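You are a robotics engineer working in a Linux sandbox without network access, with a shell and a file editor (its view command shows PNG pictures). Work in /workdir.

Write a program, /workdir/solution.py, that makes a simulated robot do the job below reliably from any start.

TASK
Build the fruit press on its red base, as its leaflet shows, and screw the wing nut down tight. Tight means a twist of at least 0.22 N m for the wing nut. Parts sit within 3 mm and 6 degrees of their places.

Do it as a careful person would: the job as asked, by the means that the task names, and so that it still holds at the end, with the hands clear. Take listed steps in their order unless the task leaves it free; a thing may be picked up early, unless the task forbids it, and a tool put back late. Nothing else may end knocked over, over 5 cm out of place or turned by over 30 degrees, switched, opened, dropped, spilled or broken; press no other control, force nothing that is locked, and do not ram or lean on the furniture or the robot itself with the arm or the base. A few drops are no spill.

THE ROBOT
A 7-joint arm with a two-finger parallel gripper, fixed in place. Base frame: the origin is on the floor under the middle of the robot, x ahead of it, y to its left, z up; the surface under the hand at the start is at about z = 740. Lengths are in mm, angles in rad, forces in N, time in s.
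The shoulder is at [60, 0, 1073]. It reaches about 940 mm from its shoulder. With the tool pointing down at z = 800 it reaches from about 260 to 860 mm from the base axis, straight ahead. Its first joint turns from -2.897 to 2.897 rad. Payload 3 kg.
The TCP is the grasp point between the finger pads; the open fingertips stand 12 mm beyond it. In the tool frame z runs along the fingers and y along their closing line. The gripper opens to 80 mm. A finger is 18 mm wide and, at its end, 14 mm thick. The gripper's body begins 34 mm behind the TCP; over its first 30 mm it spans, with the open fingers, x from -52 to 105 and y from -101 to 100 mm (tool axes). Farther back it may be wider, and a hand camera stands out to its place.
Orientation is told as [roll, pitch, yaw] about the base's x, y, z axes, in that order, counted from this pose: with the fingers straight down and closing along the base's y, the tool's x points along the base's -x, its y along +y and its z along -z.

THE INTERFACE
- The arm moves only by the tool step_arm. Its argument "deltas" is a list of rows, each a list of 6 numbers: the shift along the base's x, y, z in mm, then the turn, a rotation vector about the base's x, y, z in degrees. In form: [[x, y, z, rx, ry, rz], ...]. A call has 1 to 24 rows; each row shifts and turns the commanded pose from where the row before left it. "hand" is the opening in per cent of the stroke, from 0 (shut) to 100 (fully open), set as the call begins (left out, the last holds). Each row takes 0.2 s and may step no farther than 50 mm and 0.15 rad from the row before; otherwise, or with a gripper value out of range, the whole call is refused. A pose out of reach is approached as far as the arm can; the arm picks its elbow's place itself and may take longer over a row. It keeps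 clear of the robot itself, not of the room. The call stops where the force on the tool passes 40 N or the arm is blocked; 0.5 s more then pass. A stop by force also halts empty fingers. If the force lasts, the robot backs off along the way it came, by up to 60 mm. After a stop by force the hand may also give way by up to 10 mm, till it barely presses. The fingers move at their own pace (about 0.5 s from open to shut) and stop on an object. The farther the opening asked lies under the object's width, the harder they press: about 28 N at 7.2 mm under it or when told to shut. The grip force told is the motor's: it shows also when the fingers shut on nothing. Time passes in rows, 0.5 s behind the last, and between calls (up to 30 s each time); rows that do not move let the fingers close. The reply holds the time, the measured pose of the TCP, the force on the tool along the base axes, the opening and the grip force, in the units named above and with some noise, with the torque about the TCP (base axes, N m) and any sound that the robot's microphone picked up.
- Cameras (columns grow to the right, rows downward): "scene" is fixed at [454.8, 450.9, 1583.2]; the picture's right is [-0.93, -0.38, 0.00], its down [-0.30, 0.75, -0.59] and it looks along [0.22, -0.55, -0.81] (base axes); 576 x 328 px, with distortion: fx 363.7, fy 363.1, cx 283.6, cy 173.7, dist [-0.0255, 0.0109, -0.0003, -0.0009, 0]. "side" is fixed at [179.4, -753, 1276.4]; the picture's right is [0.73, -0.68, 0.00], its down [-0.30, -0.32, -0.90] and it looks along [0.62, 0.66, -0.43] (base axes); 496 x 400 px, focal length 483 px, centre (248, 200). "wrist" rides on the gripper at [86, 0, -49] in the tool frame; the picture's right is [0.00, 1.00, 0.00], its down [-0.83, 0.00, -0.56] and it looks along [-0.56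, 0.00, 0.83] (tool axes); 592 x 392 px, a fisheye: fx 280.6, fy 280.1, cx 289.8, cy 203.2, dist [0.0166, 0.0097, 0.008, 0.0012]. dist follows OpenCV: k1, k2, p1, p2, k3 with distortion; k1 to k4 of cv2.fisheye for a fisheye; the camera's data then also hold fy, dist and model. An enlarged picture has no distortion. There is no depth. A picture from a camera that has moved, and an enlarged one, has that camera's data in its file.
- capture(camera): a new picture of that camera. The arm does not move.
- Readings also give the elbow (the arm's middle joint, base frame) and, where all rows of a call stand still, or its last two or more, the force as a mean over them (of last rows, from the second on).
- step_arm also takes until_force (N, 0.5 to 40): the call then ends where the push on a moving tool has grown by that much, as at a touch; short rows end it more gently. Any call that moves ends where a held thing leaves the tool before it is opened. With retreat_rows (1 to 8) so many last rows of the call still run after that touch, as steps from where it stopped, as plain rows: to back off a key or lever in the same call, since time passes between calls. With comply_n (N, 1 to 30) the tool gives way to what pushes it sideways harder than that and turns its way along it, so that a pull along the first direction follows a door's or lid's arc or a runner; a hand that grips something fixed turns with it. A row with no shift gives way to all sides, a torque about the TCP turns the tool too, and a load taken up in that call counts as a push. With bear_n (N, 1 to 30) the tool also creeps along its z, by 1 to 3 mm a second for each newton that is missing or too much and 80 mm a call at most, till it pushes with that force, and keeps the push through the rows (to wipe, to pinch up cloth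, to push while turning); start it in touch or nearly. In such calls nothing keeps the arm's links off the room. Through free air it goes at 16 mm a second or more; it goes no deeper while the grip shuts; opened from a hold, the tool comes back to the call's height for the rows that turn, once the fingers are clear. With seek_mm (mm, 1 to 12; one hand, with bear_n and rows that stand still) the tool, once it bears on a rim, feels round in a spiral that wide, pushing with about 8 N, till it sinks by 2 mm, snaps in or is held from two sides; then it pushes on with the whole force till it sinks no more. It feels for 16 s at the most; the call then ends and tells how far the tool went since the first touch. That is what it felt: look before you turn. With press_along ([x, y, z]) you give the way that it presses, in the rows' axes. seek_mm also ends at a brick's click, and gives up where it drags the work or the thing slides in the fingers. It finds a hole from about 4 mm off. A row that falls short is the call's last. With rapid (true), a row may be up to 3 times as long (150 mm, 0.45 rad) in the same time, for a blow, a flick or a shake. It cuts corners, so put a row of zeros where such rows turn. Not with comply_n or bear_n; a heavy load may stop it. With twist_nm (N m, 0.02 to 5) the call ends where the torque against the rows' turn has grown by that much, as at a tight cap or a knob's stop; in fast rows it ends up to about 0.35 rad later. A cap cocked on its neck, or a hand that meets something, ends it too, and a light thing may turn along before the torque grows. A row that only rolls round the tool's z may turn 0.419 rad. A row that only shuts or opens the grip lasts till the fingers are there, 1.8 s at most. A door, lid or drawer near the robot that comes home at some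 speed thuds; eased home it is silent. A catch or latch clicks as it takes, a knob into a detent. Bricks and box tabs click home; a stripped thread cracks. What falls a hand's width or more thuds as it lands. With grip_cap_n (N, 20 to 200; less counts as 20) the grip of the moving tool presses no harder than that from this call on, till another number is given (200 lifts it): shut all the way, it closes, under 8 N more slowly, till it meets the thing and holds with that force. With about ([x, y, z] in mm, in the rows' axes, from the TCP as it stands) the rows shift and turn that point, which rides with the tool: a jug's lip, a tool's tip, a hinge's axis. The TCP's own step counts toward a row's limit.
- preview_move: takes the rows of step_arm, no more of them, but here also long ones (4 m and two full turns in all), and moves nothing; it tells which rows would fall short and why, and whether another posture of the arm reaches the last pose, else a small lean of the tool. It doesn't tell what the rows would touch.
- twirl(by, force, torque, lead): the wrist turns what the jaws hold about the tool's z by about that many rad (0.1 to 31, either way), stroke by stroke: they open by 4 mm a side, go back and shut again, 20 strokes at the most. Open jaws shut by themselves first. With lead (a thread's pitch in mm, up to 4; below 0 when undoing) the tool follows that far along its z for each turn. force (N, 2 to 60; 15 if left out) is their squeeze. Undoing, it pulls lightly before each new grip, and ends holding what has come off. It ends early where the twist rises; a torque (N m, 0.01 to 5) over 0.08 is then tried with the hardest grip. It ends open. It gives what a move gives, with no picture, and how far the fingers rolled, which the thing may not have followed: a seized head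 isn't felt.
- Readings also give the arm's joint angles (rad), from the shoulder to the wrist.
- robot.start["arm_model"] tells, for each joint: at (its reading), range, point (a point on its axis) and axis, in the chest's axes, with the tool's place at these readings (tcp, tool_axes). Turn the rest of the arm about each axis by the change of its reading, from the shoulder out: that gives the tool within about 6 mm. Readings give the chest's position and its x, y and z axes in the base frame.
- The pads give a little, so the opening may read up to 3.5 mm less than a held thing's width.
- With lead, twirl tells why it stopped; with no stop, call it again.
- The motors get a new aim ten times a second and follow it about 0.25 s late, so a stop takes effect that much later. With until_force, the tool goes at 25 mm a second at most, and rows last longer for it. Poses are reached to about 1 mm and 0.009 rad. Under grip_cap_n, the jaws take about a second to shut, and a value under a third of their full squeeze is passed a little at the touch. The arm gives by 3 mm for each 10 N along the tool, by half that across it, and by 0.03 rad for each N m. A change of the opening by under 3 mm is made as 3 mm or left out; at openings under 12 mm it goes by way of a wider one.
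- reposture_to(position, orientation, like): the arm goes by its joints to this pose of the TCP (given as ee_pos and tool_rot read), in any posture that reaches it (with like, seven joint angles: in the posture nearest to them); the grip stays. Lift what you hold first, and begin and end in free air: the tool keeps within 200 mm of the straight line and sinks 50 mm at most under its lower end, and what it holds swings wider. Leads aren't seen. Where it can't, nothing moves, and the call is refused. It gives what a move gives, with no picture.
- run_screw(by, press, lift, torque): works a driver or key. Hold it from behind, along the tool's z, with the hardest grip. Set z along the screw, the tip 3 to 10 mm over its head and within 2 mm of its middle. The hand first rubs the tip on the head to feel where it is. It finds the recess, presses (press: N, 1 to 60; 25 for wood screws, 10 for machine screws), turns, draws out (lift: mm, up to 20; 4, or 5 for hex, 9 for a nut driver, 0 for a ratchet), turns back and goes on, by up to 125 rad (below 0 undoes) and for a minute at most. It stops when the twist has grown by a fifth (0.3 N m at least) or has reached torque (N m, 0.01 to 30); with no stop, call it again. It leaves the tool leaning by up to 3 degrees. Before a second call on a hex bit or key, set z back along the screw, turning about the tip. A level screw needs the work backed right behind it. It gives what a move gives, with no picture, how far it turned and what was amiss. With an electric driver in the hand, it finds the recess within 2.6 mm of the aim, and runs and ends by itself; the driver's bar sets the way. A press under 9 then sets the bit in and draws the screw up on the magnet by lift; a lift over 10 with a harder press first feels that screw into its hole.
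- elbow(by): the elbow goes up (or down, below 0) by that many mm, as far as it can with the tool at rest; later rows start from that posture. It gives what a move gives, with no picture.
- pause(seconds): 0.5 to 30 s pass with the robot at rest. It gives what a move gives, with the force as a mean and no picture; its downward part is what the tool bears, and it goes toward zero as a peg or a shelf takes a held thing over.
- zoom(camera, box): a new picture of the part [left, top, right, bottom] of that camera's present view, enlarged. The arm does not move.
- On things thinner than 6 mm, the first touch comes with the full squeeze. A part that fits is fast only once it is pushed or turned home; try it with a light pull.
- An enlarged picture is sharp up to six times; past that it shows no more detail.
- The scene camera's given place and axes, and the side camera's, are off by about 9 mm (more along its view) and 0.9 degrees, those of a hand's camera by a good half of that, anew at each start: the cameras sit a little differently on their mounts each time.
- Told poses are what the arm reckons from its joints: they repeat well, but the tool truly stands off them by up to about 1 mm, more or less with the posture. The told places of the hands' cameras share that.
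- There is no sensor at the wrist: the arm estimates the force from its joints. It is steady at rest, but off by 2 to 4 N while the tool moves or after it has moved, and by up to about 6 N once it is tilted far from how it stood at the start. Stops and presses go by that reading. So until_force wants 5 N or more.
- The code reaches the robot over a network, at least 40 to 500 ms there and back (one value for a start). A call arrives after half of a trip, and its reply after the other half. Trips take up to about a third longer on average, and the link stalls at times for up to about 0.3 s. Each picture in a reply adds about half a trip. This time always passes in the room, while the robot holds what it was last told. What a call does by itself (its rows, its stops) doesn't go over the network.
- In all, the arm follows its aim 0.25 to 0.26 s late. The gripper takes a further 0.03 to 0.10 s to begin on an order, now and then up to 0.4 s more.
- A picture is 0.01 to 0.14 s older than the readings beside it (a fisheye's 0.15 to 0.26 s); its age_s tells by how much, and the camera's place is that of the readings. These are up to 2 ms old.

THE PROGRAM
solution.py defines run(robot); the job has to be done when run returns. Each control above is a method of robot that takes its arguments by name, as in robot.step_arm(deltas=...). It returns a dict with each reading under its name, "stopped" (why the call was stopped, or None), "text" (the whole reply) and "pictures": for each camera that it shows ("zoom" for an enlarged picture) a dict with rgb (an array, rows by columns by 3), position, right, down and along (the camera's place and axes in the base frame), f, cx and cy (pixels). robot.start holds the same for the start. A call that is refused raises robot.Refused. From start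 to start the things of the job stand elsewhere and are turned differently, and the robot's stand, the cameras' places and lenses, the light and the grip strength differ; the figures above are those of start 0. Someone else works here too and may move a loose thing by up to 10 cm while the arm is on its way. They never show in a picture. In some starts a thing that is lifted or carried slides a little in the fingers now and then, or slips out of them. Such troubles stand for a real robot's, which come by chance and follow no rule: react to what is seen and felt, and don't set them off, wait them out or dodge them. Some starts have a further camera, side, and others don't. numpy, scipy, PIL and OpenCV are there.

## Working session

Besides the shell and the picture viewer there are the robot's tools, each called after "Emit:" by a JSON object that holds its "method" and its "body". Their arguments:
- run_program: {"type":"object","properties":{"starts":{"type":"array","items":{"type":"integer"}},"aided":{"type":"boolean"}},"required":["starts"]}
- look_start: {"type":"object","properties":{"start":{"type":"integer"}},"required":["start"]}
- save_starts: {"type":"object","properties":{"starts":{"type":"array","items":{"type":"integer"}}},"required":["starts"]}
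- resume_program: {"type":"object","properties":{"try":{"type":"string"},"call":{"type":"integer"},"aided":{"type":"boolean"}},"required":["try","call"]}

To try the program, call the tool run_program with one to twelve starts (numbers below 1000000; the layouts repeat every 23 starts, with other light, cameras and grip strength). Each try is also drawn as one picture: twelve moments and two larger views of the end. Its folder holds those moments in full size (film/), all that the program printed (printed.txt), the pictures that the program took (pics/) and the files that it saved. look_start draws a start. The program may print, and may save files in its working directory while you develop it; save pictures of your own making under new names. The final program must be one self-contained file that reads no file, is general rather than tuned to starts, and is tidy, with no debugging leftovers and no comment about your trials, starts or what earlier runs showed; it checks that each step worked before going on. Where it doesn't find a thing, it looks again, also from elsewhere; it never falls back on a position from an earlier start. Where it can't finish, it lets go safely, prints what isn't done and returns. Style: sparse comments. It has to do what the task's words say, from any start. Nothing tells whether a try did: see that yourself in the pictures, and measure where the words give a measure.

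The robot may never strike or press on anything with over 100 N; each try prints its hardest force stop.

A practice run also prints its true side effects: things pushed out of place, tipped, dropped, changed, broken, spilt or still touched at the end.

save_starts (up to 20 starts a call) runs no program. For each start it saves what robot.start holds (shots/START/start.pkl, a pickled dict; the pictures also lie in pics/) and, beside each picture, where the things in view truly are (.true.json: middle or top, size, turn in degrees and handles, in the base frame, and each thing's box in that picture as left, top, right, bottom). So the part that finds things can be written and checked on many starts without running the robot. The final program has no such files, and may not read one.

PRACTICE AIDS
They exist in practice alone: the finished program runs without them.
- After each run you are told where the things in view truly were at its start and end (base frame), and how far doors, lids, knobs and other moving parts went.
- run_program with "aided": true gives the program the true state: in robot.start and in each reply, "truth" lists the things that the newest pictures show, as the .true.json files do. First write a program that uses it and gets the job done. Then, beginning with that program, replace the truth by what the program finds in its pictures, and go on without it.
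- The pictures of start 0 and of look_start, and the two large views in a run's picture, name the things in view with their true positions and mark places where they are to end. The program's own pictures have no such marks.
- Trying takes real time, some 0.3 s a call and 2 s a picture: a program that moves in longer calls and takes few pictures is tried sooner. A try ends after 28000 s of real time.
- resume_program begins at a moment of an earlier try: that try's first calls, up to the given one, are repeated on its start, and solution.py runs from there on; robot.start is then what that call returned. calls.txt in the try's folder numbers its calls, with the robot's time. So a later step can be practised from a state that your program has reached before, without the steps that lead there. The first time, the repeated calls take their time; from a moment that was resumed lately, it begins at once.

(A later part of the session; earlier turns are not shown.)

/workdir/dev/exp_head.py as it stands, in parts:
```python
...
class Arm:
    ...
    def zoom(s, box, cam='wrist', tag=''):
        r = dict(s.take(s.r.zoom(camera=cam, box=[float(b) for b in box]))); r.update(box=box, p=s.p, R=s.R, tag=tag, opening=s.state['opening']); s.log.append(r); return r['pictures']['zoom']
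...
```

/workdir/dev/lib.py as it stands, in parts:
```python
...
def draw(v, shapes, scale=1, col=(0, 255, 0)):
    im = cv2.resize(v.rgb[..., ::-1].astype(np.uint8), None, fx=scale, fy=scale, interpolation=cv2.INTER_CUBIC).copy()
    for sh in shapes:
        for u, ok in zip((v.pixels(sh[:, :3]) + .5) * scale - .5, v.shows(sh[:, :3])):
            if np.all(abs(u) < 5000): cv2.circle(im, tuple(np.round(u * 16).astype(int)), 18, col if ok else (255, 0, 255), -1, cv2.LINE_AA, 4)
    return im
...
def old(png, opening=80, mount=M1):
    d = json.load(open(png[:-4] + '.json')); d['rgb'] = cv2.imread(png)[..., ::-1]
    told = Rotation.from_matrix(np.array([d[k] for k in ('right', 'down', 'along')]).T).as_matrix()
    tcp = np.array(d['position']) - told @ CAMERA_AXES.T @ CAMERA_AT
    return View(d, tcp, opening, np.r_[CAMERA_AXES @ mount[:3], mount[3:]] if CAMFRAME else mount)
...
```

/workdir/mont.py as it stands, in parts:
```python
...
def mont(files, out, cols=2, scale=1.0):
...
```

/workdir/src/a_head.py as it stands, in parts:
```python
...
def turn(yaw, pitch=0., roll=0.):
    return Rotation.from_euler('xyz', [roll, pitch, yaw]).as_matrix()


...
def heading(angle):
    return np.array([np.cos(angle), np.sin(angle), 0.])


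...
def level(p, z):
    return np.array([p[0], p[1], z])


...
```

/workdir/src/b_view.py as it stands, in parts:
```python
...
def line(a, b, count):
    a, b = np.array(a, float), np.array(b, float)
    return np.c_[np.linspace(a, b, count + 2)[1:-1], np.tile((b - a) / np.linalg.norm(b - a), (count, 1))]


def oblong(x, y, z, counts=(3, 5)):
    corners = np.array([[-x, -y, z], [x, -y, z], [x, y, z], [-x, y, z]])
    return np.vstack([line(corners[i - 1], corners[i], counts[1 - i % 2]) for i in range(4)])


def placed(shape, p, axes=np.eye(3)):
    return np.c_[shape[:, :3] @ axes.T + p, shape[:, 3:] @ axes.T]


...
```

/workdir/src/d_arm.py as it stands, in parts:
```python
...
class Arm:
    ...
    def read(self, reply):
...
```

```bash
cd /workdir; cat > dev/t5.py <<'E'
exec(open('/workdir/dev/lib.py').read())
F=sorted(glob.glob('runs/012_start1/pics/*zoom.png')); print(len(F))
HELD=np.vstack([line([-5,y,0],[-5,y,68],14) for y in(-11,11)]+[line([-5,-11,0],[-5,11,0],8),line([-5,-9,85],[-5,9,85],5),line([5,-9,85],[5,9,85],5)])
ims=[]
for i,f in enumerate(F):
    v=old(f,21.4); H=v.tool*[-1,1,-1]
    if 3<=i<23 and i%2==0:
        g=14 if i<13 else 9; off=np.array([0,0,-85-12+g])
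        m=lambda x,v: placed(HELD,v.tcp+H@turn(0,x[3])@(off+x[:3]),H@turn(0,x[3]))
        x,q=fit([v],m,[0,0,0,0],[2,.5,3,.06]); print(i,'held',x[:3],np.degrees(x[3]).round(1),round(q,2),'foot',turn(0,x[3])@(off+x[:3])-off)
        if i in(4,14,20): ims.append(draw(v,[m(x,v)]))
    elif 3<=i<23:
        v.opening=26; yaw=np.arctan2(H[1,0],H[0,0]); m=lambda x,v: placed(STAVE_TOP,level(x,745.7),turn(x[2]))
        x,q=fit([v],m,[*v.tcp[:2],yaw],[2,2,.05]); print(i,'rack',(level(x,0)-v.tcp)@H,np.degrees(x[2]-yaw).round(1),round(q,2))
        if i in(3,13,19): ims.append(draw(v,[m(x,v)]))
mont(ims,'pics/m1.png',3)
E
python3 dev/t5.py
```

```text
40
3 rack [  -1.85   -2.01 -870.36] 0.2 0.88
4 held [ 1.06  0.38 -0.76] 1.3 0.83 foot [-0.83  0.38 -0.76]
5 rack [   2.83   -3.23 -870.37] 0.2 0.69
6 held [ 1.54  0.16 -0.27] 0.6 0.89 foot [ 0.73  0.16 -0.28]
7 rack [  -2.87   -1.88 -870.77] -0.6 0.94
8 held [-1.6   0.13  0.65] -1.4 0.76 foot [0.39 0.13 0.64]
9 rack [  -0.01   -1.83 -870.13] -0.3 1.0
10 held [ 0.11  0.57 -0.24] -0.5 0.33 foot [ 0.77  0.57 -0.24]
11 rack [  -0.32   -4.16 -870.01] -0.5 1.0
12 held [ 0.35  0.11 -0.97] -0.6 0.83 foot [ 1.27  0.11 -0.96]
13 rack [   3.56   -2.06 -870.17] -0.2 0.56
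14 held [-0.74  0.62 -0.04] 0.1 0.7 foot [-0.95  0.62 -0.04]
15 rack [   3.04   -2.38 -870.21] -0.2 0.5
16 held [ 0.89  0.23 -0.16] 0.3 0.89 foot [ 0.46  0.23 -0.16]
17 rack [   3.63   -0.3  -869.94] -0.2 0.5
18 held [ 2.44  0.25 -0.74] 1.1 0.96 foot [ 0.79  0.25 -0.77]
19 rack [   1.06   -2.25 -870.62] 0.1 1.0
20 held [-0.73  0.06  1.01] -0.1 0.98 foot [-0.57  0.06  1.01]
21 rack [  -1.53    1.55 -869.55] 0.0 0.81
22 held [0.12 0.14 0.16] 0.6 0.91 foot [-0.81  0.14  0.16]
```

View /workdir/pics/m1.png

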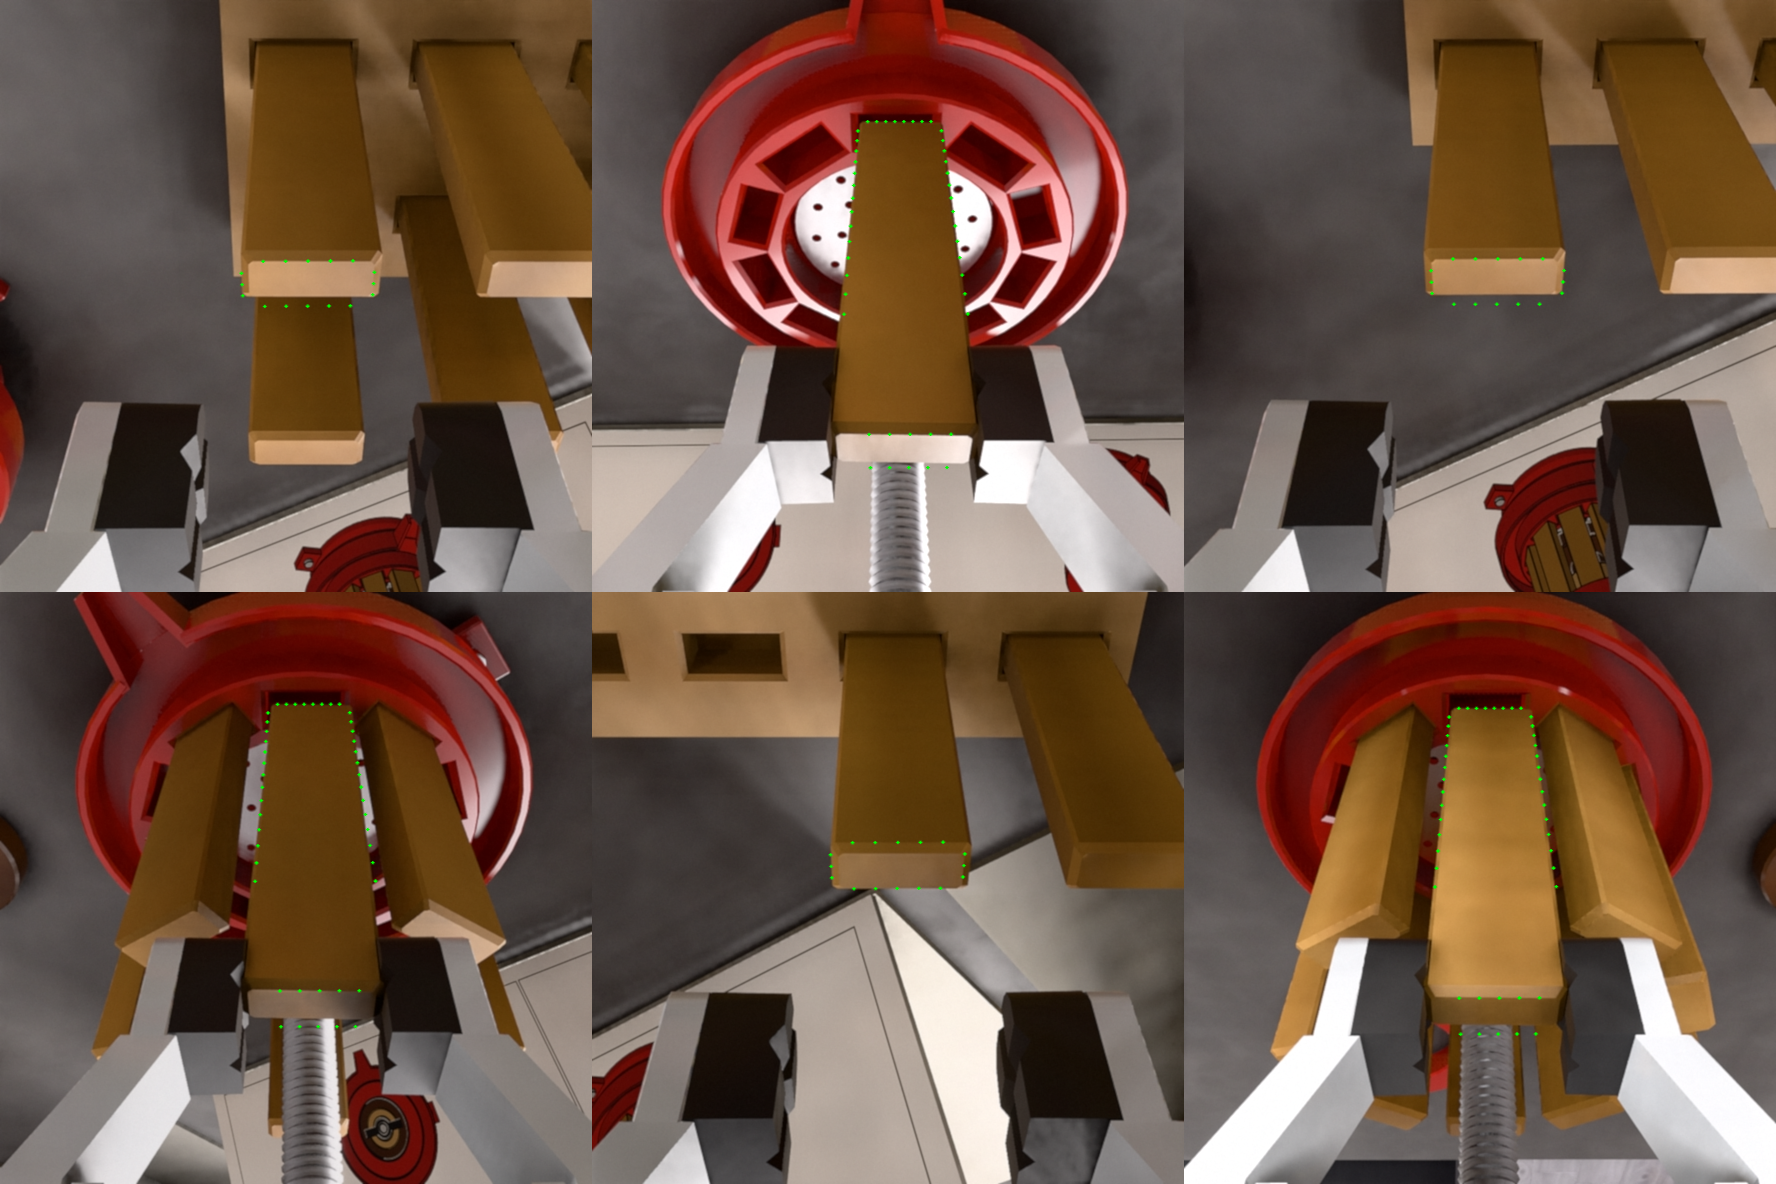

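```bash
cd /workdir; cat > dev/t5.py <<'E'
exec(open('/workdir/dev/lib.py').read())
F=sorted(glob.glob('runs/012_start1/pics/*zoom.png'))
HELD=np.vstack([line([-4,y,0],[-4,y,70],14) for y in(-11,11)]+[line([-5,-10,1],[-5,10,1],8),line([-4,-9,85],[-4,9,85],6),line([4,-9,85],[4,9,85],6)])
TOP=np.vstack([oblong(4,10,85,(2,7))]+[line([-4,y,50],[-4,y,84],8) for y in(-11,11)])
ims=[]; K=np.array([663.9,111.1,0]); t=heading(2.531); w=heading(2.531+np.pi/2)
for i,f in enumerate(F):
    v=old(f,21.4); H=v.tool*[-1,1,-1]
    if 3<=i<23 and i%2==0:
        g=14 if i<13 else 9; off=np.array([0,0,-85-12+g])
        m=lambda x,v: placed(HELD,v.tcp+H@turn(0,x[3])@(off+x[:3]),H@turn(0,x[3]))
        x,q=fit([v],m,[0,0,0,0],[2,.5,3,.06]); print(i,'held',x[:3],np.degrees(x[3]).round(1),round(q,2),'foot',turn(0,x[3])@(off+x[:3])-off)
        if i in(10,): ims.append(draw(v,[m(x,v)]))
    elif 3<=i<23:
        n=(i-3)//2; P=K+(23 if n<5 else -23)*t+w*38*(2-n%5)
        v.opening=26; yaw=np.arctan2(H[1,0],H[0,0]); m=lambda x,v: placed(TOP,level(x,745.7),turn(x[2]))
        o=[]
        for d in ((0,0),(1.5,1.5),(-1.5,-1.5)):
            x,q=fit([v],m,[*(P[:2]+d),yaw],[2,2,.05]); o+=[((level(x,0)-P)@H)[:2],round(float(q),2)]
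        print(i,'rack',*o)
        if i in(15,21): ims.append(draw(v,[m(x,v)]))
for f,k,op,off in((F[1],STRAINER,21.4,[0,0,-16]),(F[25],PLATE,29,[0,0,-25]),('runs/013_start1/pics/306_zoom.png',HOOP,20,[0,-46.5,-16]),('runs/014_start1/pics/384_zoom.png',NUT,24.6,[0,0,-17])):
    v=old(f,op); H=v.tool*[-1,1,-1]
    m=lambda x,v: placed(k.shape,v.tcp+H@turn(0,x[3])@(off+x[:3]),H@turn(0,x[3]))
    for s in ([0,0,0,0],[1,0,-2,.05],[-1,0,-4,-.1]):
        x,q=fit([v],m,s,[2,.5,3,.06]); print(k.name,x[:3],np.degrees(x[3]).round(1),round(q,2),'foot',turn(0,x[3])@(off+x[:3])-off)
    ims.append(draw(v,[m(x,v)]))
mont(ims,'pics/m1.png',4,.8)
E
python3 dev/t5.py
```

```text
3 rack [ 0.55 -0.03] 0.97 [ 0.55 -0.01] 0.94 [ 0.55 -2.49] 0.53
4 held [-0.28  0.31 -0.48] 0.9 0.92 foot [-1.59  0.31 -0.46]
5 rack [ 0.77 -0.15] 0.79 [ 0.78 -0.15] 0.85 [ 0.77 -0.15] 0.79
6 held [ 0.38  0.18 -0.14] 0.2 0.91 foot [ 0.04  0.18 -0.14]
7 rack [ 0.63 -0.27] 0.91 [ 0.63 -0.27] 0.91 [ 0.62 -0.27] 0.91
8 held [0.89 0.32 0.22] 0.7 0.85 foot [-0.16  0.32  0.22]
9 rack [ 0.88 -0.33] 0.88 [ 0.88 -0.32] 0.88 [ 0.88 -0.33] 0.88
10 held [ 0.31  0.44 -0.41] 0.1 0.26 foot [ 0.12  0.44 -0.41]
11 rack [0.94 0.27] 0.82 [0.95 0.27] 0.79 [0.94 0.04] 0.91
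12 held [ 2.12  0.19 -0.64] 1.2 0.91 foot [ 0.3   0.19 -0.66]
13 rack [ 0.34 -0.27] 1.0 [ 0.34 -0.27] 1.0 [ 0.34 -0.27] 1.0
14 held [-0.66  0.53 -0.81] 0.3 0.81 foot [-1.13  0.53 -0.8 ]
15 rack [ 0.11 -0.3 ] 1.0 [ 0.11 -0.29] 1.0 [ 0.11 -0.3 ] 1.0
16 held [ 0.05  0.25 -0.27] 0.1 0.94 foot [-0.08  0.25 -0.27]
17 rack [ 0.36 -0.27] 0.94 [ 0.36 -0.27] 0.94 [ 0.36 -0.28] 0.94
18 held [ 1.35  0.26 -0.71] 0.8 1.0 foot [ 0.16  0.26 -0.72]
19 rack [ 0.29 -0.25] 1.0 [ 0.3  -0.24] 1.0 [ 0.29 -0.25] 1.0
20 held [-0.59  0.13  0.17] 0.1 0.9 foot [-0.72  0.13  0.17]
21 rack [-0.22 -0.39] 0.97 [-0.23 -0.38] 0.97 [-0.22 -0.4 ] 0.97
22 held [-0.05  0.18 -0.43] 0.7 0.98 foot [-1.13  0.18 -0.42]
strainer [ 0.86 -0.36 -0.79] -1.4 0.72 foot [ 1.28 -0.36 -0.77]
strainer [ 1.42 -0.33 -1.47] 1.2 0.77 foot [ 1.04 -0.33 -1.5 ]
strainer [ 1.73 -0.41 -4.5 ] -6.5 0.34 foot [ 4.05 -0.41 -4.17]
pressing plate [ 0.36 -0.35 -1.05] -0.7 0.83 foot [ 0.67 -0.35 -1.04]
pressing plate [ 0.36 -0.35 -1.05] -0.6 0.83 foot [ 0.66 -0.35 -1.05]
pressing plate [ 0.28  0.32 -5.38] -5.5 0.41 foot [ 3.21  0.32 -5.21]
top hoop [-0.49  0.4   0.22] -0.3 0.78 foot [-0.41  0.4   0.22]
top hoop [ 0.81 -0.26 -0.56] 1.1 0.56 foot [ 0.51 -0.26 -0.57]
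top hoop [-2.11  0.54 -3.91] -8.3 0.38 foot [ 0.79  0.54 -4.01]
wing nut [ 0.72 -0.47 -0.04] 0.0 0.63 foot [ 0.71 -0.47 -0.04]
wing nut [ 1.32 -0.29 -0.71] 2.0 0.6 foot [ 0.72 -0.29 -0.74]
wing nut [-4.29 -0.32 -1.38] -7.8 0.38 foot [-1.75 -0.32 -1.79]
```

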